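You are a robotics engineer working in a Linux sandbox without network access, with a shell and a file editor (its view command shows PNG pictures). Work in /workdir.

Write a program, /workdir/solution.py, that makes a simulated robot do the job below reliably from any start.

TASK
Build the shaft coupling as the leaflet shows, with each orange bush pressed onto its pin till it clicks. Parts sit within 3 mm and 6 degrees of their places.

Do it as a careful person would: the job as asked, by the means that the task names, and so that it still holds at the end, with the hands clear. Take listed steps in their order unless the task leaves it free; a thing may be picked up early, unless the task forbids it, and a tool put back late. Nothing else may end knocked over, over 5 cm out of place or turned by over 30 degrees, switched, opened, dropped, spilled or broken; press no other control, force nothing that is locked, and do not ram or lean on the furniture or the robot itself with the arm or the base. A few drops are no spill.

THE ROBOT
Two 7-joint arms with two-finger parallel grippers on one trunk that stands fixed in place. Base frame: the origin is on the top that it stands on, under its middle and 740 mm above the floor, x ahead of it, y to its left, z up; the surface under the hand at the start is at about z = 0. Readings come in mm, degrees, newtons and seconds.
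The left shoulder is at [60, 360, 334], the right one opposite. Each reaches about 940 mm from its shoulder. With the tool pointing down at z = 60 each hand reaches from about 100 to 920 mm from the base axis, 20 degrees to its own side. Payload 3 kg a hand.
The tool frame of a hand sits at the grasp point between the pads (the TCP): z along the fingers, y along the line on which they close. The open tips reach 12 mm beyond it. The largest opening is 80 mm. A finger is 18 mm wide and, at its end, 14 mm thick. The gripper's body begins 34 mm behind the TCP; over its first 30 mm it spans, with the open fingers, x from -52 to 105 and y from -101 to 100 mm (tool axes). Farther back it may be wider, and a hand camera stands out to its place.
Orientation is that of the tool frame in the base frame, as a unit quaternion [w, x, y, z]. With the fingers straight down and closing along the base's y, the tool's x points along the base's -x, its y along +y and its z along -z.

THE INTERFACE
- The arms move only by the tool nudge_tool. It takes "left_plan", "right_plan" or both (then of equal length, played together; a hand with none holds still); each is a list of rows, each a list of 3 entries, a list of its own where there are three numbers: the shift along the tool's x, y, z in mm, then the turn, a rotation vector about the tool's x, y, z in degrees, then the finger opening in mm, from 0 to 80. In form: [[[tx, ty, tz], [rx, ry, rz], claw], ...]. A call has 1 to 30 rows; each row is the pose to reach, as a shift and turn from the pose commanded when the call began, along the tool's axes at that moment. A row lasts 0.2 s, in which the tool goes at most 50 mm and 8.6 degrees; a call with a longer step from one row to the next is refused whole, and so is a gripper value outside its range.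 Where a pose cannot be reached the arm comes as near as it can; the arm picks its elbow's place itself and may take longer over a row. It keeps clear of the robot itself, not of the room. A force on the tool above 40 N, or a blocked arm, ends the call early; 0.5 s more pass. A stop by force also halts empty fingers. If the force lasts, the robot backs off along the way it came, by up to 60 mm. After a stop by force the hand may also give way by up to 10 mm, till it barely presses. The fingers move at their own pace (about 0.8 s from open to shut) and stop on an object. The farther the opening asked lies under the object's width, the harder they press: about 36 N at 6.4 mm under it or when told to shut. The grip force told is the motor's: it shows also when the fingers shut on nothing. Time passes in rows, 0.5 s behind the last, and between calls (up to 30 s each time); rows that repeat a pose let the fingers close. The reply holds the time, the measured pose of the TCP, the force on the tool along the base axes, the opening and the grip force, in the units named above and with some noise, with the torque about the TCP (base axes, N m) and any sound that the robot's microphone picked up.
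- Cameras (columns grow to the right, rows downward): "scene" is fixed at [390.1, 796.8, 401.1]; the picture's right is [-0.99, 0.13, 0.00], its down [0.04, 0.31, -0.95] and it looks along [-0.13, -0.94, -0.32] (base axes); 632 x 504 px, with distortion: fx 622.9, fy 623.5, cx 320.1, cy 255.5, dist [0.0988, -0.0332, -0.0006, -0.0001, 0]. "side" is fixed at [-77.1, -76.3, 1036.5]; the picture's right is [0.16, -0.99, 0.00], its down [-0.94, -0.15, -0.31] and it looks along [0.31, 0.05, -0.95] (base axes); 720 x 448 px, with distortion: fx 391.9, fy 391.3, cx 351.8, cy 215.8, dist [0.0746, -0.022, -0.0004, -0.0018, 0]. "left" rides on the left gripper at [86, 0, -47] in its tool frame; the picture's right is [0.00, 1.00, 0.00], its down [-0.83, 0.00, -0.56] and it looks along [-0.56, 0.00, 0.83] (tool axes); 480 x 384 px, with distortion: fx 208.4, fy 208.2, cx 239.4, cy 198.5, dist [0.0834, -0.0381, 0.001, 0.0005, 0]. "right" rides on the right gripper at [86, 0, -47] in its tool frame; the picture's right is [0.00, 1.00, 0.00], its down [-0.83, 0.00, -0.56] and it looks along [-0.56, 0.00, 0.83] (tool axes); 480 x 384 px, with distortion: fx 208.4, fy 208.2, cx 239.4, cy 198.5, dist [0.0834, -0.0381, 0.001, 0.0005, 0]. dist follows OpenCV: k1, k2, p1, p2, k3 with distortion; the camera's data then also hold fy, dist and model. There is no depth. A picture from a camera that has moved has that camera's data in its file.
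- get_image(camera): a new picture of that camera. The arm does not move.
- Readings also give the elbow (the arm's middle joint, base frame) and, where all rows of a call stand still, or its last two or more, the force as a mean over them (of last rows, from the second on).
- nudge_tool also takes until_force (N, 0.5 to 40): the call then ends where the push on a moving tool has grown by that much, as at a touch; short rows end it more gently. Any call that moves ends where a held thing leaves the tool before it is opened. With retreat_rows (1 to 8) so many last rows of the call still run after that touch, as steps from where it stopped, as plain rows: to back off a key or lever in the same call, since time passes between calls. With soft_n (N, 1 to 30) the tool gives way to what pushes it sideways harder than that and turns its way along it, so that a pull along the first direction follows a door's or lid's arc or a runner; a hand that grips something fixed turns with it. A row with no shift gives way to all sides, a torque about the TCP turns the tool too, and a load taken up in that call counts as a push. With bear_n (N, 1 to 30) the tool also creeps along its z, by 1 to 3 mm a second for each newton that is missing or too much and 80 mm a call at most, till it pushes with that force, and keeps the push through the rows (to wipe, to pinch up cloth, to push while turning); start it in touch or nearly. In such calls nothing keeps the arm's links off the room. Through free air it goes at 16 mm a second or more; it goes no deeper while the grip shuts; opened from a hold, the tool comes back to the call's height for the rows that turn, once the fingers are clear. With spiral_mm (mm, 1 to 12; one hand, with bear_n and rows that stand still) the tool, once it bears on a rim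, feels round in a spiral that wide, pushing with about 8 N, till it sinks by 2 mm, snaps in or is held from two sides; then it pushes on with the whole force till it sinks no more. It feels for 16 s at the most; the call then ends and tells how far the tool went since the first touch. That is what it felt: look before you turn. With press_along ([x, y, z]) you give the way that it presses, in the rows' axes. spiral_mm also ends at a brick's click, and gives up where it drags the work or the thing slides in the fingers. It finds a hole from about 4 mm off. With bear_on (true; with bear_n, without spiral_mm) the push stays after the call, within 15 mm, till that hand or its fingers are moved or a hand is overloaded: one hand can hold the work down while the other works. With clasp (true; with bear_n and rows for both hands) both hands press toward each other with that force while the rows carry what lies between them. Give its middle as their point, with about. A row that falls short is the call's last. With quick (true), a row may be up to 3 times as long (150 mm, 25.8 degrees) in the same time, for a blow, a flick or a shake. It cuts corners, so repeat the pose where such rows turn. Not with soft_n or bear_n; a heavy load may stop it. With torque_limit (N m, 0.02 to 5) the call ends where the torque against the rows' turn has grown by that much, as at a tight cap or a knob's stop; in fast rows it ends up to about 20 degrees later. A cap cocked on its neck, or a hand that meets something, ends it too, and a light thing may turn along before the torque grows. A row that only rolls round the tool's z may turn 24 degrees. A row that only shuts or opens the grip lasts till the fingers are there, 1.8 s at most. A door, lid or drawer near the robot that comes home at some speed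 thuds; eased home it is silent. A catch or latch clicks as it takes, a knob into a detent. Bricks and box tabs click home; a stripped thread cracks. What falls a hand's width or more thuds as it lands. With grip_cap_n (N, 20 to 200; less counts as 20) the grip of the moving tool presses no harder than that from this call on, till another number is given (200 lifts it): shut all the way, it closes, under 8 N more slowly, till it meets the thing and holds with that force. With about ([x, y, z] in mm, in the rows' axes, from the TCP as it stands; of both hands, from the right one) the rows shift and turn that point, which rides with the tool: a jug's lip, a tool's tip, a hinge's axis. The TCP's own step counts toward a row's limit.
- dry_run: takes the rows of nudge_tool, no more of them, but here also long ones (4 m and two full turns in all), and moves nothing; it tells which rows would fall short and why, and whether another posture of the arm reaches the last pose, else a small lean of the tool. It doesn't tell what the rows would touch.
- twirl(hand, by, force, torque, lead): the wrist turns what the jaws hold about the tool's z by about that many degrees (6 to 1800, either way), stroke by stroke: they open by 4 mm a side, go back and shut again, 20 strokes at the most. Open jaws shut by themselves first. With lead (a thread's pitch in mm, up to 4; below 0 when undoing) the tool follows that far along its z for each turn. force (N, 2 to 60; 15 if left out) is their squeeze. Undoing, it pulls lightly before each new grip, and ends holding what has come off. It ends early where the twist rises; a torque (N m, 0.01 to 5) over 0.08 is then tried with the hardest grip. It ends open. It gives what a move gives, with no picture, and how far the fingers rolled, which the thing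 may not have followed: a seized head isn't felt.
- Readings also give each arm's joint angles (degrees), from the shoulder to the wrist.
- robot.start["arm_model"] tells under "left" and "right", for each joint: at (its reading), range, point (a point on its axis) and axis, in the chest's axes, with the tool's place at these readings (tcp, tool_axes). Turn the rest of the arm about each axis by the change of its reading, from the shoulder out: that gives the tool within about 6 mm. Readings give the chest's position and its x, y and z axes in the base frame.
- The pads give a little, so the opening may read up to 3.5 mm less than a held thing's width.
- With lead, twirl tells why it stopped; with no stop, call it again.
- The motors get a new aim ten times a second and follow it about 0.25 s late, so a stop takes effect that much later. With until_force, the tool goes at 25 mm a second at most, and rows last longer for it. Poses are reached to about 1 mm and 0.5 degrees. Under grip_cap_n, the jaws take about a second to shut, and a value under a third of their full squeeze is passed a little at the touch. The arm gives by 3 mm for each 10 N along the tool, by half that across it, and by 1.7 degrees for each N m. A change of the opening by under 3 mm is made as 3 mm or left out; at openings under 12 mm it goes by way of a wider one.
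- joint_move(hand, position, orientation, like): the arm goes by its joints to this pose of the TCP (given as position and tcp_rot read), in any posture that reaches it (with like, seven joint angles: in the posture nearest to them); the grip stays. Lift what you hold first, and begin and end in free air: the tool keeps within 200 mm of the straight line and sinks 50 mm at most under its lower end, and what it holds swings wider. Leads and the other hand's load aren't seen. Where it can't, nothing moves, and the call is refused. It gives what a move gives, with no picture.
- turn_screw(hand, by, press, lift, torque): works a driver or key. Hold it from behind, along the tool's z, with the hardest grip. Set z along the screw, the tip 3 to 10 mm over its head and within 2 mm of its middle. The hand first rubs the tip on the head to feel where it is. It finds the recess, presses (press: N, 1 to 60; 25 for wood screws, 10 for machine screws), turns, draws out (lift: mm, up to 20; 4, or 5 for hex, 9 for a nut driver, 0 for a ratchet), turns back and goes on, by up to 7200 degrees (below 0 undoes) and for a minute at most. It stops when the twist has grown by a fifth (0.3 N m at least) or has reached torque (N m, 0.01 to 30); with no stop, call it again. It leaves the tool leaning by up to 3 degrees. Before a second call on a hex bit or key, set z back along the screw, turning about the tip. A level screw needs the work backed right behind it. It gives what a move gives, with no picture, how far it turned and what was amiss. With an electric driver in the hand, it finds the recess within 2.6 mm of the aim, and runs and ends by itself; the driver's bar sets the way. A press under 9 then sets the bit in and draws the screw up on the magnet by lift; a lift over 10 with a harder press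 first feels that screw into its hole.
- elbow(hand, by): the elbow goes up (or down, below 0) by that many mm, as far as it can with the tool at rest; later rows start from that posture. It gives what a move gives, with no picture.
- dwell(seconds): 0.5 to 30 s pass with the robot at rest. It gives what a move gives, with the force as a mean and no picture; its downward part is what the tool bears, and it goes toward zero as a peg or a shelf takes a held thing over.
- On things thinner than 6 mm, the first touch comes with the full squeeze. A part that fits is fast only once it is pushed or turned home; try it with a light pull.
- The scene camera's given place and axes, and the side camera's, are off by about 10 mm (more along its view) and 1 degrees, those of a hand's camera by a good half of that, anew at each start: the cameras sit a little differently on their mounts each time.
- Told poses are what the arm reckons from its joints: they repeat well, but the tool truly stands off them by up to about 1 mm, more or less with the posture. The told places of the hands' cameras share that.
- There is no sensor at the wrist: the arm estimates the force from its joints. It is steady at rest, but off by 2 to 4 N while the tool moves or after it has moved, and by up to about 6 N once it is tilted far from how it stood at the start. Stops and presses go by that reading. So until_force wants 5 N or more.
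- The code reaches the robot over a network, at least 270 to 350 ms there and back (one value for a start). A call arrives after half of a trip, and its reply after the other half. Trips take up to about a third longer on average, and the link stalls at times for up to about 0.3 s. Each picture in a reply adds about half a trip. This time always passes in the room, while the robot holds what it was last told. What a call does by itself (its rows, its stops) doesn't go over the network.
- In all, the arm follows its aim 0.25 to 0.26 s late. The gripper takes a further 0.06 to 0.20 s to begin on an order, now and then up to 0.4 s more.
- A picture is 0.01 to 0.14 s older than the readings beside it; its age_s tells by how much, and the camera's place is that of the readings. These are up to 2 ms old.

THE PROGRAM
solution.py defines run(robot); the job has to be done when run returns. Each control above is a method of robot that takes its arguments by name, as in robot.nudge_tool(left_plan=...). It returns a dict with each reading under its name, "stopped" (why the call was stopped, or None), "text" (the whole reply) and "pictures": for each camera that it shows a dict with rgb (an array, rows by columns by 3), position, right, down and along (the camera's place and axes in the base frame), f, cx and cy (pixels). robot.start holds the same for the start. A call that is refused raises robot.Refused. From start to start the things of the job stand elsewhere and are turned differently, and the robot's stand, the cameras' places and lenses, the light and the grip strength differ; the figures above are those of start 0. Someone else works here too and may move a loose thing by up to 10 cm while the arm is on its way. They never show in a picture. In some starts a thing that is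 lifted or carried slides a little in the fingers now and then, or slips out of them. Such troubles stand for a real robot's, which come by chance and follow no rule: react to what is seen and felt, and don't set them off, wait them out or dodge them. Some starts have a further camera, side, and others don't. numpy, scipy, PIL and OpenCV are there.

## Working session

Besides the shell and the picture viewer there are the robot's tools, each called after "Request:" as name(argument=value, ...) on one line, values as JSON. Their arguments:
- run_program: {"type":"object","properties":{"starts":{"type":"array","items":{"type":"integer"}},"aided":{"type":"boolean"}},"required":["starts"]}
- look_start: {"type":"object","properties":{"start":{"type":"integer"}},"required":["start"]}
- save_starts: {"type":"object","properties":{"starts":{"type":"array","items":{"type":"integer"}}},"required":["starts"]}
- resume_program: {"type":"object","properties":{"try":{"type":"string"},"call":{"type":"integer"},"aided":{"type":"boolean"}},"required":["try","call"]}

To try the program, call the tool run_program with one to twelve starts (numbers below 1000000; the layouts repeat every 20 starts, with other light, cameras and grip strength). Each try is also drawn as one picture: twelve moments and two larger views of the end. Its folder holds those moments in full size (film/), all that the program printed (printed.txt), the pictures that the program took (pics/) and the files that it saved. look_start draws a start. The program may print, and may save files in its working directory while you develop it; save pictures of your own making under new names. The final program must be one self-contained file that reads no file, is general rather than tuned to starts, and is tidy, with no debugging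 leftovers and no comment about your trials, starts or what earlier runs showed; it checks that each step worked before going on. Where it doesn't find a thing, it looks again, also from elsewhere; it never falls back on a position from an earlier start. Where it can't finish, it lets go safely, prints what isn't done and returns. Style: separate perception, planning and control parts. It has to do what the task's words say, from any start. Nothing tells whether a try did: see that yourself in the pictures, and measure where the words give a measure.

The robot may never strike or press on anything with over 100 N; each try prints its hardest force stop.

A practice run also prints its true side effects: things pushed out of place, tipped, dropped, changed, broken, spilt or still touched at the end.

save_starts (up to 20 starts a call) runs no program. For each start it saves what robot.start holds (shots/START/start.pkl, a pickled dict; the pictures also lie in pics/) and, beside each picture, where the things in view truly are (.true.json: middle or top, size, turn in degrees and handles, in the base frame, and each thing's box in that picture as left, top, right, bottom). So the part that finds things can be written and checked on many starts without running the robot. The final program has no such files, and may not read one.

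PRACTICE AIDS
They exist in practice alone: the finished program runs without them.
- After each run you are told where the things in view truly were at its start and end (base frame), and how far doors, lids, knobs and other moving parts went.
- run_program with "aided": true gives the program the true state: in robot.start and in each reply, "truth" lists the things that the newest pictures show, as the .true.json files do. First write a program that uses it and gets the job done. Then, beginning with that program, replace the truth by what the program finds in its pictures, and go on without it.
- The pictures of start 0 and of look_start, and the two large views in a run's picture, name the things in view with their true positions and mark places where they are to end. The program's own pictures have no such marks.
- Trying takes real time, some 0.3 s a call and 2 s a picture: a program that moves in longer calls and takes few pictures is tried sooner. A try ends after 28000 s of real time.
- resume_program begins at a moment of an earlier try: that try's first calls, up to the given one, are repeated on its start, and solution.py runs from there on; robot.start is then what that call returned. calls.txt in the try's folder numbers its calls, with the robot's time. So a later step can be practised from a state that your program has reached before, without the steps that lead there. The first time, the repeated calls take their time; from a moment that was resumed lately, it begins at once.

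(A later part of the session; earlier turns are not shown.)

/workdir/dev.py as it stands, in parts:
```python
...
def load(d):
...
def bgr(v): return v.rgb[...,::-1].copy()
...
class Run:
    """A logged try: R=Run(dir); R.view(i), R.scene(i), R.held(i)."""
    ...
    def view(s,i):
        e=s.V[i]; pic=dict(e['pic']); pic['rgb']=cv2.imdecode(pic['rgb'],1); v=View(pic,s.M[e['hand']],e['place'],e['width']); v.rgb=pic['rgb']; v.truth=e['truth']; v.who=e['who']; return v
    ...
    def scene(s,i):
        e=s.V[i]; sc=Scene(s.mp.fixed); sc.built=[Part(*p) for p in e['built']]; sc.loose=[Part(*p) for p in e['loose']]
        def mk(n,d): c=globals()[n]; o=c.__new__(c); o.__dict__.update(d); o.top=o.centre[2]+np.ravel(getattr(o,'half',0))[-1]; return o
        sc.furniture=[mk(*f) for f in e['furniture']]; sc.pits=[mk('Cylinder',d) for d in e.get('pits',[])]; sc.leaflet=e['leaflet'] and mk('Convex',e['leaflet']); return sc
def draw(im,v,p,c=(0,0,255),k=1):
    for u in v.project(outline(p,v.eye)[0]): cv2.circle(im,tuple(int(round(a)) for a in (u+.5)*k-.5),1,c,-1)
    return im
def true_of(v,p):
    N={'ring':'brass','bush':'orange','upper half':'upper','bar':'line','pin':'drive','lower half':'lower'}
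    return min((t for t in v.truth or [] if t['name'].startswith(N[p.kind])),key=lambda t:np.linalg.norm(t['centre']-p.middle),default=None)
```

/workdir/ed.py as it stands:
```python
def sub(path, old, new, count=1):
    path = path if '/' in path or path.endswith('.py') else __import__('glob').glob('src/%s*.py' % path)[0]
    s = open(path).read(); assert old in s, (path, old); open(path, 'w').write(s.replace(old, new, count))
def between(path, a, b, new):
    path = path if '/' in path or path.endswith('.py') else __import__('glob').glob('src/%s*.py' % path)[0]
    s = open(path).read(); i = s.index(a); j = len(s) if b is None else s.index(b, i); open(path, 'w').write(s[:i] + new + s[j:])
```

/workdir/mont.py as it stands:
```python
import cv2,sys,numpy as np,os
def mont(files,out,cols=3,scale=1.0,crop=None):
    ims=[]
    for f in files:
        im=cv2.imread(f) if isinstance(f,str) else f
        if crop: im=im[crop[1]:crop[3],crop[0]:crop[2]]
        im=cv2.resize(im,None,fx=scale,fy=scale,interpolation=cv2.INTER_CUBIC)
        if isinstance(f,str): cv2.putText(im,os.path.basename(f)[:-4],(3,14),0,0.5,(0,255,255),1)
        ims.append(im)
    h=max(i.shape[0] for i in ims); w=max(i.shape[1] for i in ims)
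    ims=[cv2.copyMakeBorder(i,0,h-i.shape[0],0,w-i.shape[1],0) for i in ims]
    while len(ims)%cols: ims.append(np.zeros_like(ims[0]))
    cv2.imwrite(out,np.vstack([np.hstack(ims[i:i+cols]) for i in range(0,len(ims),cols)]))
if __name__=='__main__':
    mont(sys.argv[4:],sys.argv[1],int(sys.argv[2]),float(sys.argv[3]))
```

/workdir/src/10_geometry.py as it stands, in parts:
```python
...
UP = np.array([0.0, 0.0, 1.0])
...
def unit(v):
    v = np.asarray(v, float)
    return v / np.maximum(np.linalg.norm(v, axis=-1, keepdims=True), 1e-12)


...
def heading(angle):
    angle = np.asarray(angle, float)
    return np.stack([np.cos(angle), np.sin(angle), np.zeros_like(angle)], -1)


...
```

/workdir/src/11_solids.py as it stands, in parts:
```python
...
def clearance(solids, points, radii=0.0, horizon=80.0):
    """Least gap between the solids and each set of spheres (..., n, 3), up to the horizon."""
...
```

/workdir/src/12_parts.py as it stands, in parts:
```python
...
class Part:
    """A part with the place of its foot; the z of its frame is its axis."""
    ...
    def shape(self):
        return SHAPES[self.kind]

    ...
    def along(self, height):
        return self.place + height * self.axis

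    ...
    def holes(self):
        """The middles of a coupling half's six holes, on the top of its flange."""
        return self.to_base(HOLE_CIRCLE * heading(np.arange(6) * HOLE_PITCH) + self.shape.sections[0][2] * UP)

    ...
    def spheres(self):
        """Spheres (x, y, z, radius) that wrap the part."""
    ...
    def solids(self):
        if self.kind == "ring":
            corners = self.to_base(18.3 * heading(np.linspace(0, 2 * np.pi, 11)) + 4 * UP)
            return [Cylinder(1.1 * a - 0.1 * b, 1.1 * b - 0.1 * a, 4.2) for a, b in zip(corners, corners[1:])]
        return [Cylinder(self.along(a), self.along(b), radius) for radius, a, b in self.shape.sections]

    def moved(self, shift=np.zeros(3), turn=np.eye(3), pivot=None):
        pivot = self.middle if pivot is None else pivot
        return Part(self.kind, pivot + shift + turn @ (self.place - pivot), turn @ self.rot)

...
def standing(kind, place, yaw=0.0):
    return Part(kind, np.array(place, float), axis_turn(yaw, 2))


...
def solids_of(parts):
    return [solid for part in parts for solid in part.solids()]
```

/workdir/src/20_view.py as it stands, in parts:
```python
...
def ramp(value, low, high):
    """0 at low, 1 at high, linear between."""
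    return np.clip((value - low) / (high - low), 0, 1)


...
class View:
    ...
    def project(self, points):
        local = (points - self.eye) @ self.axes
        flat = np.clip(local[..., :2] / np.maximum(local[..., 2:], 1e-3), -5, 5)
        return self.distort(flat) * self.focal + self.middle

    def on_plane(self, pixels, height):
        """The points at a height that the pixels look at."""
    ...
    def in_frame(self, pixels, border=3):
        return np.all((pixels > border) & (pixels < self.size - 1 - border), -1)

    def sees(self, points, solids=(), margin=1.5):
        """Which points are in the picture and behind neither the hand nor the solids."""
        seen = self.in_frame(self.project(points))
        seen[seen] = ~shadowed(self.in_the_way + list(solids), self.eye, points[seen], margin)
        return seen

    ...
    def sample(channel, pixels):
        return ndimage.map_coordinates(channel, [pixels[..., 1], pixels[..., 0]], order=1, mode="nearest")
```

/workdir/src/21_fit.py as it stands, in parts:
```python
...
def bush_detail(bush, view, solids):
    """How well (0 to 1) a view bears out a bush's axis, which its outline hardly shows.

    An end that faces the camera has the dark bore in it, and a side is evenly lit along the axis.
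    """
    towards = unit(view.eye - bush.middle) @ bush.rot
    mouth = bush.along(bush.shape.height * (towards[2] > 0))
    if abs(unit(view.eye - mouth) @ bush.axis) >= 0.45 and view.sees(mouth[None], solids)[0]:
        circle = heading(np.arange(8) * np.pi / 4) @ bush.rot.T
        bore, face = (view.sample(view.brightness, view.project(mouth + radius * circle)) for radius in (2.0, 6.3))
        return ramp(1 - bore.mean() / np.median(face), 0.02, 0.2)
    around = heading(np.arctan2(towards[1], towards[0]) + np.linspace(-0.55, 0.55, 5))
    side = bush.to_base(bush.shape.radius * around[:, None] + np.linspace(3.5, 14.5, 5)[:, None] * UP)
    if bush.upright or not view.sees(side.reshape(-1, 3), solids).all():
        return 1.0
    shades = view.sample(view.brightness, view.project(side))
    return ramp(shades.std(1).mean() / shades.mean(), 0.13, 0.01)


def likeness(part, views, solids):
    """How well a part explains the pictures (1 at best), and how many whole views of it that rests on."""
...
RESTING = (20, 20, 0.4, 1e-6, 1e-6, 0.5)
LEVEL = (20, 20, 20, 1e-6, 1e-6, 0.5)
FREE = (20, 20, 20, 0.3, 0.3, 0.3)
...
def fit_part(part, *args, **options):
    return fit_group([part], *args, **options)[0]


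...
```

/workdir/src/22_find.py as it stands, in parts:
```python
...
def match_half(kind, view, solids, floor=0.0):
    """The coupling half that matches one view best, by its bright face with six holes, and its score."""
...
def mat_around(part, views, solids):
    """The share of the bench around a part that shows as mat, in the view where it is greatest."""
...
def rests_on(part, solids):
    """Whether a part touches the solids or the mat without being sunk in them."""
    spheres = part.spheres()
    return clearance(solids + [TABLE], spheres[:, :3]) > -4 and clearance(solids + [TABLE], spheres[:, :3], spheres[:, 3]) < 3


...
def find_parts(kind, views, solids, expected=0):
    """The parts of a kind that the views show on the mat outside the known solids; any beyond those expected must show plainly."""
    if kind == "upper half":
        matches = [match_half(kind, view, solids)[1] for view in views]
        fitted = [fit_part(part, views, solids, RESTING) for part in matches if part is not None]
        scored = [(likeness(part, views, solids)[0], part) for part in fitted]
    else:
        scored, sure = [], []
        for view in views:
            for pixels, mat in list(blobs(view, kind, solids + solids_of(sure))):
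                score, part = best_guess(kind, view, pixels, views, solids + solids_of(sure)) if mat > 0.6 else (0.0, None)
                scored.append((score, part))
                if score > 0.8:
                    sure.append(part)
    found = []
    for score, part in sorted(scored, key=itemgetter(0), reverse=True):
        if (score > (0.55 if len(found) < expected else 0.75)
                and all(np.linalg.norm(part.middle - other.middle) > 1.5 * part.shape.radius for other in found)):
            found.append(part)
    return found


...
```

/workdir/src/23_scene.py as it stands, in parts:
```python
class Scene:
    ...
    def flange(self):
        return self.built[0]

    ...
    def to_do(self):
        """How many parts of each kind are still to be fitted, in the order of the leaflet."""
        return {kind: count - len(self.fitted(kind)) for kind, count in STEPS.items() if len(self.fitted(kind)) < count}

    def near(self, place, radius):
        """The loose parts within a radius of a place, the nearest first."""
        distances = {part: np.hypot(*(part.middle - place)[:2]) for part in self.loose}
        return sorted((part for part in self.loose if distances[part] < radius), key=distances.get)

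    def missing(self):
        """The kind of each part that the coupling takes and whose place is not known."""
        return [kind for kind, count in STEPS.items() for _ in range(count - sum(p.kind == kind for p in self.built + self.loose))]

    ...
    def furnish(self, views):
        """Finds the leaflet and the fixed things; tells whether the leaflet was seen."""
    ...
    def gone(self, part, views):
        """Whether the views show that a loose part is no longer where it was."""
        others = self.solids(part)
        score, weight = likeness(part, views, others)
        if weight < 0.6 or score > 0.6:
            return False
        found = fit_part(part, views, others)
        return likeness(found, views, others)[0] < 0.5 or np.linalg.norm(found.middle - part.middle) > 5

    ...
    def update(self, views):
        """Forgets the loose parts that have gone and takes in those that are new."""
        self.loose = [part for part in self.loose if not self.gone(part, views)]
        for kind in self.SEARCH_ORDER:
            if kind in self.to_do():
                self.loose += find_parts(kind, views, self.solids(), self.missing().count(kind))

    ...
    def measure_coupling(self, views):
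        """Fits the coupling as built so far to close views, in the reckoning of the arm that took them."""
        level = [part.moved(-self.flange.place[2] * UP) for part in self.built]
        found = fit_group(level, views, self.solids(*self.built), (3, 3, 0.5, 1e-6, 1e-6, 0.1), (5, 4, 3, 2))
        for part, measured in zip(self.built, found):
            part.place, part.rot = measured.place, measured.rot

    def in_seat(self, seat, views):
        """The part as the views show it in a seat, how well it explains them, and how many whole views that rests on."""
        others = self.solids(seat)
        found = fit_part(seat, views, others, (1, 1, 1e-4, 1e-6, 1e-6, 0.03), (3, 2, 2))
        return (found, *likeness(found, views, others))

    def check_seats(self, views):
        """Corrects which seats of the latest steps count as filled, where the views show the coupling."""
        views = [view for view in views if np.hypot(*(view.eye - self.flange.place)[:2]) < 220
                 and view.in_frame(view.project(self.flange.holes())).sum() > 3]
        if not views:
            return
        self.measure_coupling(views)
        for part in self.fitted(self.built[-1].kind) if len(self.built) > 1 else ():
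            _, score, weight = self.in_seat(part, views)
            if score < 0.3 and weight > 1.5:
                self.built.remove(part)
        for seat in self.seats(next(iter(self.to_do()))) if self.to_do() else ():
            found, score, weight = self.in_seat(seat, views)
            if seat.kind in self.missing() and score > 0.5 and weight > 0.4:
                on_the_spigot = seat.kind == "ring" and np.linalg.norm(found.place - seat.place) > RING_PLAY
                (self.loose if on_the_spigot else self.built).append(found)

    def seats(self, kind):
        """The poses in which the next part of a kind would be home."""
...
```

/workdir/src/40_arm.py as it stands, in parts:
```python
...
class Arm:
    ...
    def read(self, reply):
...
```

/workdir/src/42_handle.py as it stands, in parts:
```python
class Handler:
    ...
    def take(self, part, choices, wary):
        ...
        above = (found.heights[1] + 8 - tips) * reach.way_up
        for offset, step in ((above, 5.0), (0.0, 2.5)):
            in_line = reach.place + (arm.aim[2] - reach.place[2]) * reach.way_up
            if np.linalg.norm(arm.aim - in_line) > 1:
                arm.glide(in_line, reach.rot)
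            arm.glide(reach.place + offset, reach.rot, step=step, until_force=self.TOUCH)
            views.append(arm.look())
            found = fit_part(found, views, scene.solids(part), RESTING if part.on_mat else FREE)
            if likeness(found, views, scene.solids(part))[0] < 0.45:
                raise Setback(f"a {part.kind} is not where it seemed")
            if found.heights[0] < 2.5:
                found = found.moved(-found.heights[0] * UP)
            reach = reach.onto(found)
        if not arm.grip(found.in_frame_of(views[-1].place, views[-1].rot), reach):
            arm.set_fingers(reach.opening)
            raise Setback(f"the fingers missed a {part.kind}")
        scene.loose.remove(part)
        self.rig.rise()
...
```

View /workdir/v/a.png

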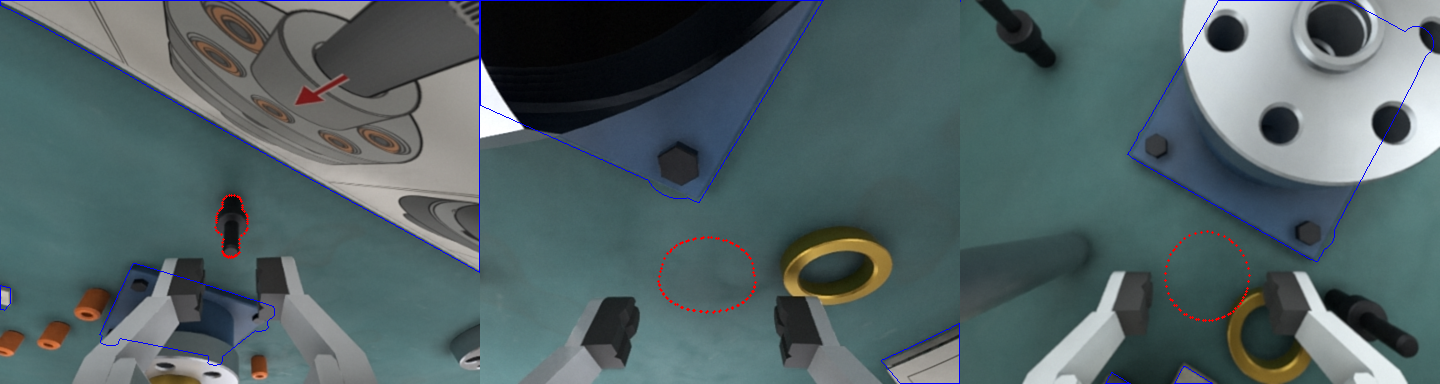

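```bash
cd /workdir; cat > t44.py <<'E'
from dev import *
S={}; T=[]
N={'ring':'brass','bush':'orange','upper half':'upper','bar':'line','pin':'drive'}
for d in sorted(glob.glob('runs/02[02]*')):
    R=Run(d); groups=[]
    for i,e in enumerate(R.V):
        if e['who'].startswith('look_around') and groups and groups[-1][-1]==i-1 and len(groups[-1])<3 and R.V[i-1]['who']==e['who'] and len(e['loose'])==len(R.V[i-1]['loose']): groups[-1].append(i)
        elif e['who'].startswith(('look_around','confirm')): groups.append([i])
    for g in groups:
        sc=R.scene(g[-1])
        if not sc.to_do(): continue
        V=[R.view(i) for i in g]
        V=[v for v in V if np.hypot(*(v.eye-sc.flange.place)[:2])<220 and v.in_frame(v.project(sc.flange.holes())).sum()>3]
        if not V: continue
        sc.measure_coupling(V)
        for seat in sc.seats(next(iter(sc.to_do()))):
            f,s,w=sc.in_seat(seat,V)
            full=any(t['name'].startswith(N[seat.kind]) and np.linalg.norm(t['centre']-seat.middle)<6 for v in V for t in v.truth)
            if w>0.4: S.setdefault((seat.kind,full),[]).append((s,w,int(d.split('start')[1]),g[0]))
for k,v in sorted(S.items()):
    v=np.array(v); o=v[np.argsort(v[:,0])]; print(k,len(v),np.percentile(v[:,0],[0,1,5,50,95,99,100]),(o[:3] if k[1] else o[-3:]).round(2).tolist())
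E
time python t44.py; cat > t45.py <<'E'
from dev import *
rows=[]
for d in sorted(glob.glob('runs/02[02]*')):
    R=Run(d); i=0
    while i<len(R.V)-2:
        if all(R.V[i+k]['who'].startswith('take') and R.V[i+k]['held'] is None for k in range(3)):
            sc=R.scene(i+1); V=[R.view(i+k) for k in range(3)]; p=sc.near(V[2].place,60)
            if p:
                p=p[0]; So=sc.solids(p); f=fit_part(p,V[:1],So); r=[]
                for k in (2,3):
                    f=fit_part(f,V[:k],So,RESTING if p.on_mat else FREE); r+=list(likeness(f,V[k-1:k],So))
                rows.append((r,d[-3:],i,p.kind,p.upright))
            i+=3
        else: i+=1
A=np.array([r[0] for r in rows]); print(len(A)); print(np.percentile(A,[0,1,5,50],axis=0))
for r in rows:
    if min(r[0][0],r[0][2])<0.6: print(np.array(r[0]),*r[1:])
E
time python t45.py
```

```text
('bar', True) 13 [0.96 0.96 0.96 0.98 1.   1.   1.  ] [[0.96, 0.66, 103.0, 128.0], [0.97, 0.66, 106.0, 112.0], [0.97, 0.66, 111.0, 141.0]]
('bush', False) 494 [-0.14 -0.12 -0.1  -0.    0.    0.94  1.  ] [[1.0, 0.79, 92.0, 116.0], [1.0, 0.79, 109.0, 100.0], [1.0, 0.82, 83.0, 152.0]]
('bush', True) 132 [-0.    0.    0.    0.97  1.    1.    1.  ] [[-0.0, 0.82, 91.0, 263.0], [0.0, 1.89, 91.0, 212.0], [0.0, 0.79, 91.0, 260.0]]
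('pin', False) 581 [-0.25 -0.16  0.    0.13  0.24  0.32  1.  ] [[0.36, 1.7, 91.0, 40.0], [0.91, 0.56, 91.0, 52.0], [1.0, 0.57, 92.0, 68.0]]
('pin', True) 118 [0.66 0.69 0.77 0.98 1.   1.   1.  ] [[0.66, 0.58, 95.0, 76.0], [0.68, 0.58, 109.0, 54.0], [0.72, 0.58, 107.0, 67.0]]
('ring', False) 9 [0.   0.   0.   0.   0.05 0.07 0.08] [[0.0, 0.69, 111.0, 23.0], [0.0, 0.69, 111.0, 28.0], [0.08, 1.89, 94.0, 23.0]]
('ring', True) 20 [0.96 0.96 0.96 1.   1.   1.   1.  ] [[0.96, 1.26, 106.0, 25.0], [0.96, 1.26, 107.0, 30.0], [0.97, 1.24, 81.0, 31.0]]
('upper half', False) 12 [0.   0.01 0.02 0.12 0.22 0.24 0.24] [[0.2, 1.49, 92.0, 211.0], [0.21, 1.54, 92.0, 250.0], [0.24, 1.03, 92.0, 256.0]]
('upper half', True) 13 [0.7  0.71 0.71 0.76 0.81 0.82 0.82] [[0.7, 0.59, 106.0, 106.0], [0.72, 0.59, 103.0, 122.0], [0.74, 0.58, 111.0, 129.0]]
400
[[0.   0.   0.   0.  ]
 [0.29 0.7  0.18 0.35]
 [0.78 0.85 0.53 0.61]
 [1.   1.   1.   0.82]]
[0.6  1.   0.64 1.  ] t83 117 pin False
[0.73 0.93 0.46 0.96] t86 91 pin False
[0.29 1.   0.29 1.  ] t86 169 bush False
[1.  1.  0.3 1. ] t86 175 bush False
[0.68 1.   0.46 1.  ] t86 197 bush False
[1.  1.  0.3 1. ] t86 203 bush False
[1.  1.  0.3 1. ] t86 242 bush False
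[0.97 0.9  0.58 0.56] t88 99 pin False
[0.72 1.   0.48 1.  ] t88 157 bush False
[0.84 1.   0.29 1.  ] t88 163 bush False
[1.   1.   0.51 0.79] t91 100 pin False
[0.28 1.   0.3  1.  ] t91 131 bush False
[1.   0.85 0.   0.  ] t91 151 bush True
[0. 0. 0. 0.] t91 169 bush True
[0. 1. 0. 1.] t91 175 bush True
[0.75 1.   0.31 0.33] t92 93 pin False
[0.68 1.   0.44 1.  ] t92 160 bush False
[1.  1.  0.3 1. ] t92 166 bush False
[0.23 1.   0.18 1.  ] t92 184 bush False
[0.53 1.   0.3  1.  ] t92 190 bush False
[1.   1.   0.57 0.69] t95 119 pin False
[0.73 0.74 0.53 0.79] t95 223 bush False
[0.69 1.   0.3  1.  ] t95 247 bush False
[0.63 1.   0.6  1.  ] 103 123 bar True
[1.   0.74 0.   0.  ] 111 112 bush True
real	1m15.248s
user	1m12.952s
sys	0m0.940s

real	0m30.152s
user	0m28.176s
sys	0m1.018s
```

```bash
cd /workdir; cat > t46.py <<'E'
from dev import *
ims=[]
for d,i in (('020_start86',175),('020_start88',163),('020_start92',166),('020_start95',247),('020_start92',93),('020_start86',91)):
    R=Run(d); sc=R.scene(i+1); V=[R.view(i+k) for k in range(3)]; p=sc.near(V[2].place,60)[0]; So=sc.solids(p); f=fit_part(p,V[:1],So)
    col=[]
    for k in (2,3):
        f=fit_part(f,V[:k],So,RESTING if p.on_mat else FREE); v=V[k-1]; u=v.project(f.middle); K=2
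        im=cv2.resize(bgr(v),None,fx=K,fy=K,interpolation=cv2.INTER_CUBIC); draw(im,v,f,(255,0,0),K)
        x,y=(u*K).astype(int); im=cv2.copyMakeBorder(im,400,400,400,400,0); col.append(im[y+300:y+500,x+300:x+500])
        mouth=f.along(18*((v.eye-f.middle)@f.axis>0)); print(d,k,unit(v.eye-mouth)@f.axis, v.sees(mouth[None],So))
    ims.append(np.vstack(col))
cv2.imwrite('v/a.png',np.hstack(ims))
E
python t46.py
```

```text
020_start86 2 -0.8981174044494941 [ True]
020_start86 3 -0.9763455600783635 [ True]
020_start88 2 -0.8869249103242294 [ True]
020_start88 3 -0.9742544476577939 [ True]
020_start92 2 0.9256565304445709 [ True]
020_start92 3 0.9832930550857046 [ True]
020_start95 2 0.9315016735723168 [ True]
020_start95 3 0.9947251312230504 [ True]
020_start92 2 0.9485531059291075 [ True]
020_start92 3 0.9918272601231845 [False]
020_start86 2 -0.7169613989646574 [ True]
020_start86 3 -0.8351409660888037 [ True]
```

View /workdir/v/a.png

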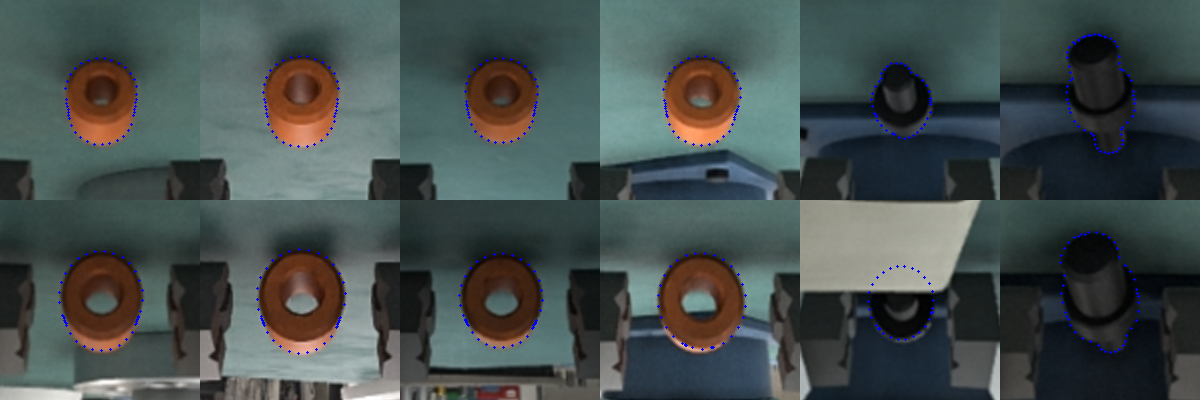

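```bash
cd /workdir; python - <<'E'
from ed import *
import re,glob
sub('21','''        bore, face = (view.sample(view.brightness, view.project(mouth + radius * circle)) for radius in (2.0, 6.3))
        return ramp(1 - bore.mean() / np.median(face), 0.02, 0.2)
''','''        bore, face = view.project(mouth + 2.0 * circle), view.project(mouth + 6.3 * circle)
        darker = 1 - view.sample(view.brightness, bore).mean() / np.median(view.sample(view.brightness, face))
        return max(ramp(darker, 0.02, 0.2), ramp(view.sample(view.evidence["orange"], bore).mean(), 0.9, 0.6))
''')
sub('21','has the dark bore in it,','has the bore in it,')
sub('22','''        if (score > (0.55 if len(found) < expected else 0.75)
                and all(np.linalg.norm(part.middle - other.middle) > 1.5 * part.shape.radius for other in found)):
''','''        if score > (0.55 if len(found) < expected else 0.75) and clearance(solids_of(found), part.spheres()[:, :3]) > 2:
''')
sub('23','if seat.kind in self.missing() and score > 0.5 and weight > 0.4:','if score > 0.5 and weight > 0.4 and not self.near(seat.place, seat.shape.radius + 8):')
sub('42','''            if likeness(found, views, scene.solids(part))[0] < 0.45:
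''','''            latest, weight = likeness(found, views[-1:], scene.solids(part))
            if likeness(found, views, scene.solids(part))[0] < 0.45 or (latest < 0.25 and weight > 0.5):
''')
for f in glob.glob('src/4*.py'):
    s=open(f).read(); s=re.sub(r'\ba \{', 'the {', s); open(f,'w').write(s)
E
grep -n "Setback(" src/4*.py | cut -c1-150; python t45.py | tail -22; python t42.py | head -1
```

```text
src/40_arm.py:7:class Setback(Exception):
src/40_arm.py:61:            raise Setback(f"the {kind} slipped out of the hand")
src/40_arm.py:64:            raise Setback(f"the {kind} has turned in the fingers")
src/40_arm.py:85:            raise Setback("the hand did not get where it was sent")
src/41_survey.py:41:        raise Setback("the lower half and the leaflet could not both be made out")
src/41_survey.py:47:            raise Setback("the lower half was not found")
src/41_survey.py:64:            raise Setback("the lower half is out of reach")
src/41_survey.py:74:            raise Setback("the lower half does not show clearly from close by")
src/42_handle.py:18:            raise Setback(f"the hand could not be brought over the {part.kind}")
src/42_handle.py:24:            raise Setback(f"the {part.kind} is not where it was")
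src/42_handle.py:26:            raise Setback(f"the bench has changed near the {part.kind}")
src/42_handle.py:31:            raise Setback(f"the {part.kind} has less room than it seemed")
src/42_handle.py:43:                raise Setback(f"the {part.kind} is not where it seemed")
src/42_handle.py:49:            raise Setback(f"the fingers missed the {part.kind}")
src/42_handle.py:92:            raise Setback(f"the {kind} does not go into its seat")
src/42_handle.py:117:            raise Setback("the hand could not be brought over a bush")
src/42_handle.py:139:            raise Setback(f"there is no place to put the {arm.held.kind} down")
src/43_job.py:68:            raise Setback(f"the {kind} does not show in its seat")
400
[[0.   0.   0.   0.  ]
 [0.59 0.7  0.18 0.35]
 [0.8  0.85 0.64 0.61]
 [1.   1.   1.   0.82]]
[0.6  1.   0.64 1.  ] t83 117 pin False
[0.73 0.93 0.46 0.96] t86 91 pin False
[0.29 1.   0.29 1.  ] t86 169 bush False
[0.68 1.   0.46 1.  ] t86 197 bush False
[0.97 0.9  0.58 0.56] t88 99 pin False
[0.72 1.   0.48 1.  ] t88 157 bush False
[1.   1.   0.51 0.79] t91 100 pin False
[1.   0.85 0.   0.  ] t91 151 bush True
[0. 0. 0. 0.] t91 169 bush True
[0. 1. 0. 1.] t91 175 bush True
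[0.75 1.   0.31 0.33] t92 93 pin False
[0.68 1.   0.44 1.  ] t92 160 bush False
[0.23 1.   0.18 1.  ] t92 184 bush False
[1.   1.   0.57 0.69] t95 119 pin False
[0.73 0.74 0.53 0.79] t95 223 bush False
[0.63 1.   0.6  1.  ] 103 123 bar True
[1.   0.74 0.   0.  ] 111 112 bush True
Counter({('lying', 'lying 0'): 47, ('up', 'up'): 38, ('lying', 'none'): 8, ('up', 'none'): 6, ('lying', 'lying 90'): 1})
```

```bash
cd /workdir; cat t26.py; for s in 109 114; do grep -n "bench has changed" runs/022_start$s/log.txt | cut -d: -f1 | while read n; do sed -n "$((n-3))p" runs/022_start$s/log.txt | cut -c1-120;  head -$n runs/022_start$s/log.txt | grep SCENE | tail -1 | cut -c1-220; tail -n +$n runs/022_start$s/log.txt | grep SCENE | head -1| cut -c1-220; done; done
```

```text
exec(open('dev.py').read())
ims=[]
for d in sorted(glob.glob('runs/017*'))+['runs/013_start23','runs/013_start25','runs/012_start21']:
    R=Run(d); sc=R.scene(19); V=[R.view(i) for i,e in enumerate(R.V[:20]) if e['who']=='survey']; sc.furnish(V); sc.update(V)
    print(d,len(sc.loose),sc.missing()); T={tuple(t['centre']):t for v in V for t in v.truth}; V[0].truth=list(T.values()); used=[]
    for p in sc.loose:
        t=true_of(V[0],p); e=np.linalg.norm(t['centre']-p.middle); used+=[t]*int(e<5)
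        if e>4: print(d,'phantom',p.kind,p.middle,p.axis,likeness(p,V,sc.solids(p)))
    for t in T.values():
        if t not in used and t['name'].startswith(('drive','orange')):
            p=standing('pin',[*t['centre'][:2],0]); print(' missed',t['name'],t['centre'],[np.round(likeness(p,[v],sc.solids()),2).tolist() for v in V if likeness(p,[v],sc.solids())[1]>0], mat_around(p,V,sc.solids()))
            for v in [v for v in V if v.in_frame(v.project(p.middle),30)][:4]:
                u=v.project(p.middle).astype(int); im=bgr(v); im2=im.copy(); im2[v.blind_to('dark',sc.solids()).evidence['dark']>.5]=(255,0,255)
                ims.append(cv2.resize(np.vstack([x[u[1]-30:u[1]+30,u[0]-30:u[0]+30] for x in (im,im2)]),None,fx=2,fy=2))
if ims: mont(ims,'v/a.png',12,1.0)
   REACH ('pin', 'right', array([479.4, 257. ,  36.9]), 'yaw 45 tilt 0 cost 0.3', 22, False, 'FIT')
   SCENE up(179,-75,21) bu(462,1,8) bu(375,-192,9) bu(434,-319,9) bu(324,-167,8) bu(399,-123,8) bu(225,-281,9) ba(145,30,46) pi(354,81,19) pi(479,256,19) pi(364,202,19) pi(471,174,19) pi(481,121,19) pi(211,50,20) built 2
   SCENE up(179,-75,21) bu(462,1,8) bu(375,-192,9) bu(434,-319,9) bu(324,-167,8) bu(225,-281,9) ba(145,30,46) pi(479,256,19) pi(481,121,19) pi(211,50,20) bu_(399,-111,9) pi(471,182,19) pi(362,209,19) built 3 missing []
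   REACH ('bush', 'left', array([ 375.2, -192.2,   16.6]), 'yaw -15 tilt 0 cost 0.5', 33, False, 'FIT')
   SCENE up(179,-75,21) bu(462,1,8) bu(375,-192,9) bu(434,-319,9) bu(324,-167,8) bu(225,-281,9) ba(145,30,46) pi(479,256,19) pi(481,121,19) pi(211,50,20) bu_(399,-111,9) pi(471,182,19) pi(362,209,19) built 3 missing []
   SCENE up(179,-75,21) bu(462,1,8) bu(375,-192,9) bu(324,-167,8) bu(225,-281,9) ba(145,30,46) bu(399,-118,8) bu(437,-314,8) built 8 missing []
   REACH ('bush', 'left', array([ 202.4, -237.3,   16.1]), 'yaw -120 tilt 0 cost 0.4', 33, False, 'FIT')
   SCENE up(321,-293,19) bu(120,-57,9) bu(338,-197,8) bu(368,-93,8) bu(198,-41,9) bu(202,-237,8) bu(364,81,9) ba(353,154,46) up(323,-293,22) pi(467,-271,19) built 7 missing []
   SCENE up(321,-293,19) bu(120,-57,9) bu(367,-93,8) bu(198,-41,9) bu(202,-237,8) ba(352,153,46) up(251,-301,21) built 10 missing []
   REACH ('bush', 'left', array([ 202.4, -237.3,   17.4]), 'yaw -90 tilt 10 cost 1.2', 33, False, 'FIT')
   SCENE up(321,-293,19) bu(120,-57,9) bu(367,-93,8) bu(198,-41,9) bu(202,-237,8) ba(352,153,46) up(251,-301,21) built 10 missing []
   SCENE bu(202,-237,8) ba(352,153,46) up(251,-301,21) built 13 missing []
```

```bash
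cd /workdir; python - <<'E'
from ed import *
sub('22','''        matches = [match_half(kind, view, solids)[1] for view in views]
        fitted = [fit_part(part, views, solids, RESTING) for part in matches if part is not None]
        scored = [(likeness(part, views, solids)[0], part) for part in fitted]
''','''        matches = [match_half(kind, view, solids)[1] for view in views]
        fitted = [fit_part(part, views, solids, LEVEL) for part in matches if part is not None]
        fitted = [fit_part(part.moved(-part.place[2] * UP), views, solids) for part in fitted if abs(part.place[2]) < 6]
        scored = [(likeness(part, views, solids)[0] * rests_on(part, solids), part) for part in fitted]
''')
sub('23','''        others = self.solids(part)
        score, weight = likeness(part, views, others)
        if weight < 0.6''','''        views, others = [view for view in views if np.linalg.norm(view.eye - part.middle) < 400], self.solids(part)
        score, weight = likeness(part, views, others)
        if weight < 0.6''')
sub('23','Whether the views show that a loose','Whether the nearer views show that a loose')
E
cat > t47.py <<'E'
from dev import *
# every part that entered the scene and is not near a true one; upper-half finds
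from collections import defaultdict
ims=[]
for d in sorted(glob.glob('runs/022*')+glob.glob('runs/019*')):
    R=Run(d); seen=set()
    for i,e in enumerate(R.V):
        T=[t for f in R.V[max(0,i-25):i+3] for t in f['truth'] or []]
        for q in e['loose']:
            p=Part(*q); key=(p.kind,*np.round(p.middle/12))
            if key in seen: continue
            seen.add(key); v=type('V',(),dict(truth=T)); t=true_of(v,p); err=np.linalg.norm(t['centre']-p.middle) if t else 99
            if err>7 or (t and (20<t['tilt']<160)==p.upright):
                print(d[5:],i,p.kind,p.middle,p.upright,'err %.0f'%err,t and t['tilt'])
                c=[j for j in range(max(0,i-(20 if i<22 else 3)),i) if (lambda v:v.in_frame(v.project(p.middle),5))(R.view(j))]
                c=sorted(c,key=lambda j:np.linalg.norm(R.V[j]['place']-p.middle))[:2]; col=[]
                for j in (c+c)[:2]:
                    v=R.view(j); K=3; im=cv2.resize(bgr(v),None,fx=K,fy=K,interpolation=cv2.INTER_CUBIC); draw(im,v,p,(0,0,255),K)
                    x,y=(v.project(p.middle)*K).astype(int); im=cv2.copyMakeBorder(im,400,400,400,400,0); col.append(im[y+325:y+475,x+325:x+475])
                if col: ims.append(np.vstack(col))
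mont(ims,'v/a.png',9,1.0)
E
python t47.py
```

```text
019_start77 114 bush [394.2  506.73   9.01] True err 1 90
019_start77 120 bush [385.29 499.43   9.05] True err 1 90
019_start77 131 bush [ 181.2  -112.92    9.04] True err 1 90
019_start77 233 bush [ 182.05 -114.38    8.99] True err 0 90
022_start101 20 pin [586.15 383.58   9.16] False err 16 0
022_start109 43 bush [ 399.68 -111.37    9.49] False err 9 0
022_start109 95 bush [ 255.13 -314.13    8.94] True err 44 0
```

View /workdir/v/a.png

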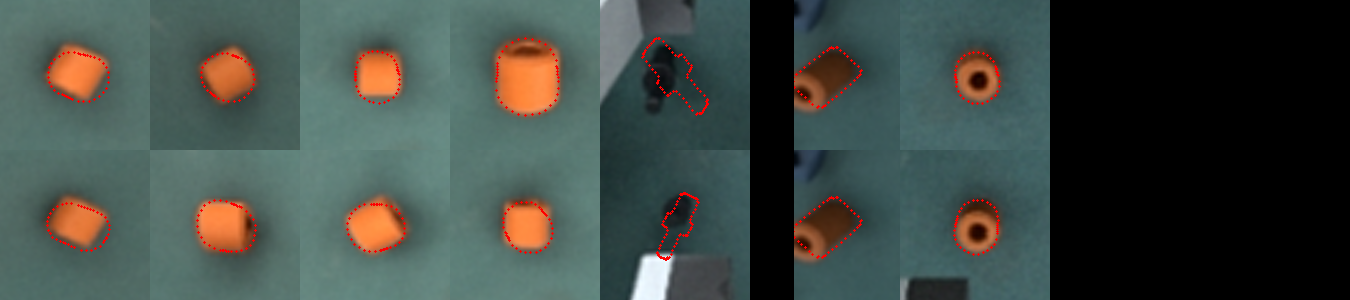

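```bash
cd /workdir; cat > t48.py <<'E'
from dev import *
for d in sorted(glob.glob('runs/%s*'%sys.argv[1])):
    R=Run(d); n=max(i for i,e in enumerate(R.V) if e['who'].startswith(('survey','calibrate')))+1
    sc=R.scene(n); sc.built=sc.built[:1]; V=[R.view(i) for i,e in enumerate(R.V[:n]) if e['who']=='survey']; sc.furnish(V); sc.update(V)
    T={tuple(t['centre']):t for v in V for t in v.truth}; V[0].truth=list(T.values())
    E=[(np.linalg.norm(true_of(V[0],p)['centre']-p.middle),p) for p in sc.loose]
    print(d[5:],len(sc.loose),sc.missing(),'upper',[(p.middle-true_of(V[0],p)['centre']) for p in sc.loose if p.kind=='upper half'],[(p.kind,p.middle,round(e)) for e,p in E if e>6],flush=True)
E
(python t48.py 022 > v/o1.txt &  python t48.py 019 > v/o2.txt; wait); cat v/o1.txt v/o2.txt
```

```text
022_start101 15 [] upper [array([-1.38, -1.87, -0.  ])] [('pin', array([586.15, 383.58,   9.16]), 16)]
022_start103 15 [] upper [array([-1.1 ,  0.89, -0.  ])] []
022_start106 15 [] upper [array([-2.56,  0.18, -0.  ])] []
022_start107 15 [] upper [array([-1.5 , -2.81, -0.  ])] []
022_start108 15 [] upper [array([-0.89, -1.39, -0.  ])] []
022_start109 15 [] upper [array([-0.35, -0.27,  0.  ])] []
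022_start111 15 [] upper [array([-0.91, -0.26,  0.  ])] []
022_start112 15 [] upper [array([-0.09,  0.6 , -0.  ])] []
022_start113 15 [] upper [array([-1.42,  0.09,  0.  ])] []
022_start114 15 [] upper [array([-0.18,  0.38, -0.  ])] []
022_start115 15 [] upper [array([-1.56, -2.41,  0.  ])] []
022_start117 15 [] upper [array([-1.11, -2.2 , -0.  ])] []
019_start60 15 [] upper [array([-1.37, -0.83, -0.  ])] []
019_start62 15 [] upper [array([ 0.1 , -0.17, -0.  ])] []
019_start64 15 [] upper [array([-0.54, -0.24, -0.  ])] []
019_start65 14 ['pin'] upper [array([-1.51, -1.15, -0.  ])] []
019_start67 15 [] upper [array([-1.11, -2.5 , -0.  ])] []
019_start70 15 [] upper [array([-0.84,  0.8 , -0.  ])] []
019_start76 15 [] upper [array([-1.22, -0.64,  0.  ])] []
019_start77 15 [] upper [array([-1.26, -2.12, -0.  ])] []
019_start78 15 [] upper [array([-1.12, -1.43,  0.  ])] []
019_start79 15 [] upper [array([-0.95, -0.2 , -0.  ])] []
```

```bash
cd /workdir; python - <<'E'
from ed import *
sub('22','''        if score > (0.55 if len(found) < expected else 0.75) and clearance(solids_of(found), part.spheres()[:, :3]) > 2:
''','''        if score > (0.55 if len(found) < expected else 0.75) and likeness(part, views, solids + solids_of(found))[0] > 0.5:
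''')
E
python t48.py 022_start101; cat > t49.py <<'E'
from dev import *
R=Run('019_start65'); n=max(i for i,e in enumerate(R.V) if e['who'].startswith(('survey','calibrate')))+1
sc=R.scene(n); sc.built=sc.built[:1]; V=[R.view(i) for i,e in enumerate(R.V[:n]) if e['who']=='survey']; sc.furnish(V)
bg=best_guess
def best_guess(kind,view,pixels,views,solids):
    r=bg(kind,view,pixels,views,solids)
    if kind=='pin' and np.linalg.norm(view.on_plane(pixels.mean(0),20)-ring)<50: print(round(r[0],2),r[1] and (r[1].middle,r[1].upright,likeness(r[1],views,solids),mat_around(r[1],views,solids),rests_on(r[1],solids)))
    return r
import dev; dev.best_guess=best_guess
ring=np.array([t['centre'] for v in V for t in v.truth if t['name'].startswith('brass')][0]); print(ring,[t['centre'] for v in V for t in v.truth if t['name'].startswith('drive') and np.linalg.norm(t['centre']-ring)<40][:1])
sc.update(V); print(sc.missing(),[p.middle for p in sc.loose if p.kind=='ring'])
E
python t49.py
```

```text
022_start101 15 [] upper [array([-1.38, -1.87, -0.  ])] [('pin', array([586.15, 383.58,   9.16]), 16)]
[342. 407.   4.] [[336.0, 406.0, 20.0]]
0.52 (array([331.49, 407.27,  20.16]), np.True_, (np.float64(0.5212397913692284), np.float64(4.251928719769546)), np.float32(1.0), np.True_)
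0.52 (array([331.52, 407.17,  20.22]), np.True_, (np.float64(0.5249552060421719), np.float64(4.251928719769546)), np.float32(1.0), np.True_)
0.53 (array([331.46, 406.94,  20.2 ]), np.True_, (np.float64(0.5283882705672426), np.float64(4.251928719769546)), np.float32(1.0), np.True_)
0.53 (array([331.51, 407.09,  20.2 ]), np.True_, (np.float64(0.5265629938178086), np.float64(4.251928719769546)), np.float32(1.0), np.True_)
0.53 (array([331.55, 407.21,  20.17]), np.True_, (np.float64(0.5264533044856466), np.float64(4.251928719769546)), np.float32(1.0), np.True_)
['pin'] [array([339.41, 409.23,   4.68])]
```

```bash
cd /workdir; cat > t49.py <<'E'
from dev import *
R=Run('022_start101'); n=max(i for i,e in enumerate(R.V) if e['who'].startswith(('survey','calibrate')))+1
sc=R.scene(n); sc.built=sc.built[:1]; V=[R.view(i) for i,e in enumerate(R.V[:n]) if e['who']=='survey']
P=sc.near(np.array([582,373,0]),30); S=sc.solids(*P)
for p in P+[standing('pin',[582,373,0])]:
    print(p.middle,p.upright,likeness(p,V,S),[np.round(likeness(p,[v],S),2).tolist() for v in V if likeness(p,[v],S)[1]>0])
p=standing('pin',[440,77,0]); print([np.round(likeness(p,[v],S),2).tolist() for v in V if likeness(p,[v],S)[1]>0], mat_around(p,V,S))
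E
python t49.py
```

```text
[578.4  375.78  19.99] True (np.float64(0.771404072453704), np.float64(1.7555555555555555)) [[0.47, 0.76], [1.0, 1.0]]
[586.15 383.58   9.16] False (np.float64(0.8281519965692), np.float64(1.5492957746478875)) [[0.52, 0.55], [1.0, 1.0]]
[582. 373.  20.] True (np.float64(0.5474235992878675), np.float64(1.7777777777777777)) [[0.89, 0.78], [0.28, 1.0]]
[[0.66, 0.84], [0.88, 1.0], [0.4, 0.48], [0.67, 1.0], [0.17, 0.76], [0.7, 1.0]] 1.0
```

```bash
cd /workdir; cat > t50.py <<'E'
import pickle,glob,numpy as np
for d in sorted(glob.glob('runs/01[789]*')+glob.glob('runs/02[02]*')):
    V=pickle.load(open(d+'/views.pkl','rb'))['views']; last={}
    for e in V:
        for t in e['truth'] or []:
            if not t['name'].startswith(('drive','orange','brass','upper','line')):
                k=t['name']; c=np.array(t['centre'])
                if k in last and 1.5<np.abs(c-last[k][0]).max()<100: print(d,k,last[k],'->',c,e['n'])
                last[k]=(c,e['n'])
E
python t50.py | head -20
```

```text
runs/019_start65 lower coupling half (array([331.,   9.,  31.]), 160) -> [330.  11.  31.] 165
runs/019_start65 lower coupling half (array([330.,  11.,  31.]), 271) -> [330.   9.  31.] 276
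runs/019_start77 lower coupling half (array([330.,  11.,  31.]), 134) -> [330.   9.  31.] 139
runs/020_start81 leaflet (array([646.,  96., 133.]), 265) -> [648.  98. 133.] 287
runs/020_start81 leaflet (array([648.,  98., 133.]), 487) -> [651.  99. 133.] 489
runs/020_start91 leaflet (array([650.,  95., 133.]), 746) -> [653.  94. 133.] 777
runs/020_start92 leaflet (array([ 638., -118.,  133.]), 776) -> [ 643. -119.  133.] 793
runs/020_start94 leaflet (array([571.,  52., 133.]), 189) -> [579.  48. 133.] 199
runs/020_start95 lower coupling half (array([330., 109.,  31.]), 173) -> [330. 111.  31.] 184
runs/022_start101 leaflet (array([646.,  96., 133.]), 58) -> [654. 100. 133.] 60
runs/022_start103 leaflet (array([507.,   5., 133.]), 102) -> [509.   4. 133.] 109
runs/022_start103 leaflet (array([509.,   4., 133.]), 109) -> [513.   6. 133.] 111
runs/022_start114 leaflet (array([571.,  52., 133.]), 138) -> [580.  55. 133.] 140
```

```bash
cd /workdir; p(){ sed -n "/^$2 /,/^$3 /p" runs/$1/log.txt | grep -E " jm | go " | sed "s/\['head.*\]'\]//" | cut -c1-175; echo; }; p 022_start101 56 60; p 022_start114 136 140; p 022_start103 105 111; p 020_start81 485 489; grep -h LEAFLET runs/022_start{101,103,114}/log.txt | cut -c1-70; cat shots/0/pics/*side*.true.json | python -c "
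import json,sys
d=json.load(sys.stdin); d=d if isinstance(d,list) else d.get('things',d)
print([t for t in d if 'leaf' in t['name']])"; ls runs/022_start101/film | head -20
```

```text
57 jm r look_around<recover t138 [546.6 -63.2 191.1] err [-0.1 -0.6 -0.5] F [-0.1, 1.6, 1.1] w 20.2 q [30 28  1 99  0 79  1] dq 1 
59 jm r look_around<recover t142 [583.4  83.8 191.1] err [0.2 0.1 0.4] F [-1.7, -0.2, -0.8] w 20.2 q [ 43  52  -1  58  -7  94 -17] dq 1 

137 jm r look_around<recover t302 [490.7 -96.4 191.1] err [-0.1 -0.4  0.6] F [-1.4, 2.7, -0.4] w 20.0 q [ 31  17   0 115   1  73   1] dq 0 
139 jm r look_around<recover t305 [505.7  54.8 191.1] err [ 0.3 -0.  -0.2] F [-0.7, 0.4, 0.3] w 20.0 q [ 48  30   0  96 -17  74 -35] dq 1 

105 jm l look_around<recover t249 [325.7 -42.9 191.1] err [ 0.3 -0.2 -0.2] F [-0.8, 1.9, 0.1] w 22.2 q [ 58  14  -1 120  -1  71  -2] dq 0 
106 go l look_around<recover t251 [325.7 -42.9 191.1] err [ 0.3 -0.2 -0.3] F [-0.9, 2.1, 0.0] w 19.2  
108 jm l look_around<recover t254 [434.  -69.1 191.1] err [ 0.3  0.4 -0.4] F [-0.8, 1.2, -0.3] w 19.2 q [ 54  24  -1 104 -15  72 -30] dq 0 
110 jm l look_around<recover t257 [431.6  88.  191.1] err [ 0.2 -0.   0.2] F [-0.9, 1.1, 0.7] w 19.2 q [ 39  10  -4 125   3  70   4] dq 0 

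486 jm r look_around<search t1100 [499.4 152.9 191.1] err [0.  0.4 0.2] F [0.1, -1.1, -0.5] w 20.1 q [ 53  50  -3  62  -2  94 -10] dq 1 
488 jm r look_around<search t1103 [600.6 167.7 191.1] err [0.1 0.2 0.1] F [-1.1, -1.5, -1.2] w 20.1 q [ 56  55 -12  55 -14  78 -67] dq 3 

   LEAFLET [645.9  98.  134. ] [646.0, 96.0, 133.0] pits 7 furniture [
   LEAFLET [504.6   6.  134. ] [507.0, 5.0, 133.0] pits 7 furniture [(
   LEAFLET [569.5  53.8 134. ] [571.0, 52.0, 133.0] pits 7 furniture [
[{'name': 'leaflet', 'centre': [589.0, -35.0, 133.0], 'size': [420.0, 193.0, 265.0], 'yaw': -95.0, 'tilt': 0, 'foot_top_z': [0.0, 265.0], 'box': [298, 8, 476, 152]}]
00_0s.png
01_38s.png
02_64s.png
03_133s.png
04_192s.png
05_243s.png
06_342s.png
07_428s.png
08_591s.png
09_816s.png
10_909s.png
11_1042s.png
```

View /workdir/start0/pics/000_scene.png

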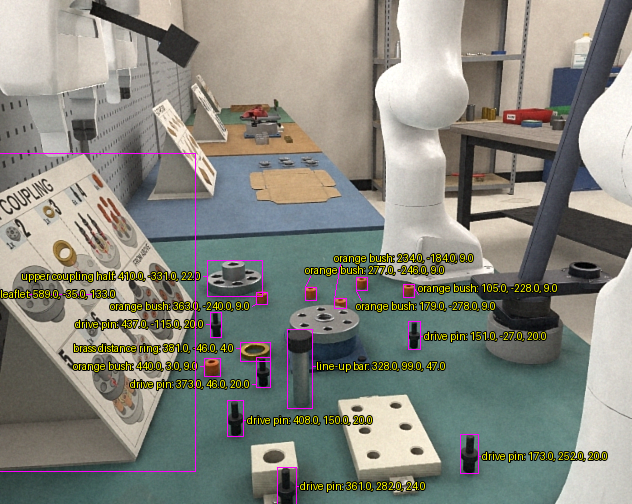

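```bash
cd /workdir; cat > t51.py <<'E'
from dev import *
ims=[]
for d in ('022_start101','022_start114','022_start103'):
    R=Run(d); t=[t for e in R.V[:20] for t in e['truth'] if t['name']=='leaflet'][0]; print(t)
    back=heading(np.radians(t['yaw']+90)); side=np.cross(UP,back); foot=np.array([*t['centre'][:2],0])-back*t['size'][1]/2
    best=[]
    for i in range(20):
        v=R.view(i)
        for s in (-1,1):
            pts=foot+s*210*side+np.linspace(0,1,20)[:,None]*(140*back+265*UP)
            best.append((v.in_frame(v.project(pts)).sum()*((v.eye-foot)@side*s>150),i))
    for _,i in sorted(best)[::-1][:2]:
        v=R.view(i); im=cv2.resize(bgr(v),None,fx=1.3,fy=1.3)
        for dep,c in ((193,(0,0,255)),(153,(0,255,0)),(124,(255,0,0))):
            for s in (-1,1):
                for u in v.project(foot+s*210*side+np.linspace(0,1,40)[:,None]*(dep*back+265*UP)): cv2.circle(im,tuple((u*1.3).astype(int)),1,c,-1)
        ims.append(im)
mont(ims[:4],'v/a.png',2,1.0)
E
python t51.py
```

```text
{'name': 'leaflet', 'centre': [646.0, 96.0, 133.0], 'size': [420.0, 193.0, 265.0], 'yaw': -89.0, 'tilt': 0, 'foot_top_z': [0.0, 265.0]}
{'name': 'leaflet', 'centre': [571.0, 52.0, 133.0], 'size': [420.0, 193.0, 265.0], 'yaw': -87.0, 'tilt': 0, 'foot_top_z': [0.0, 265.0]}
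{'name': 'leaflet', 'centre': [507.0, 5.0, 133.0], 'size': [420.0, 193.0, 265.0], 'yaw': -90.0, 'tilt': 0, 'foot_top_z': [0.0, 265.0]}
```

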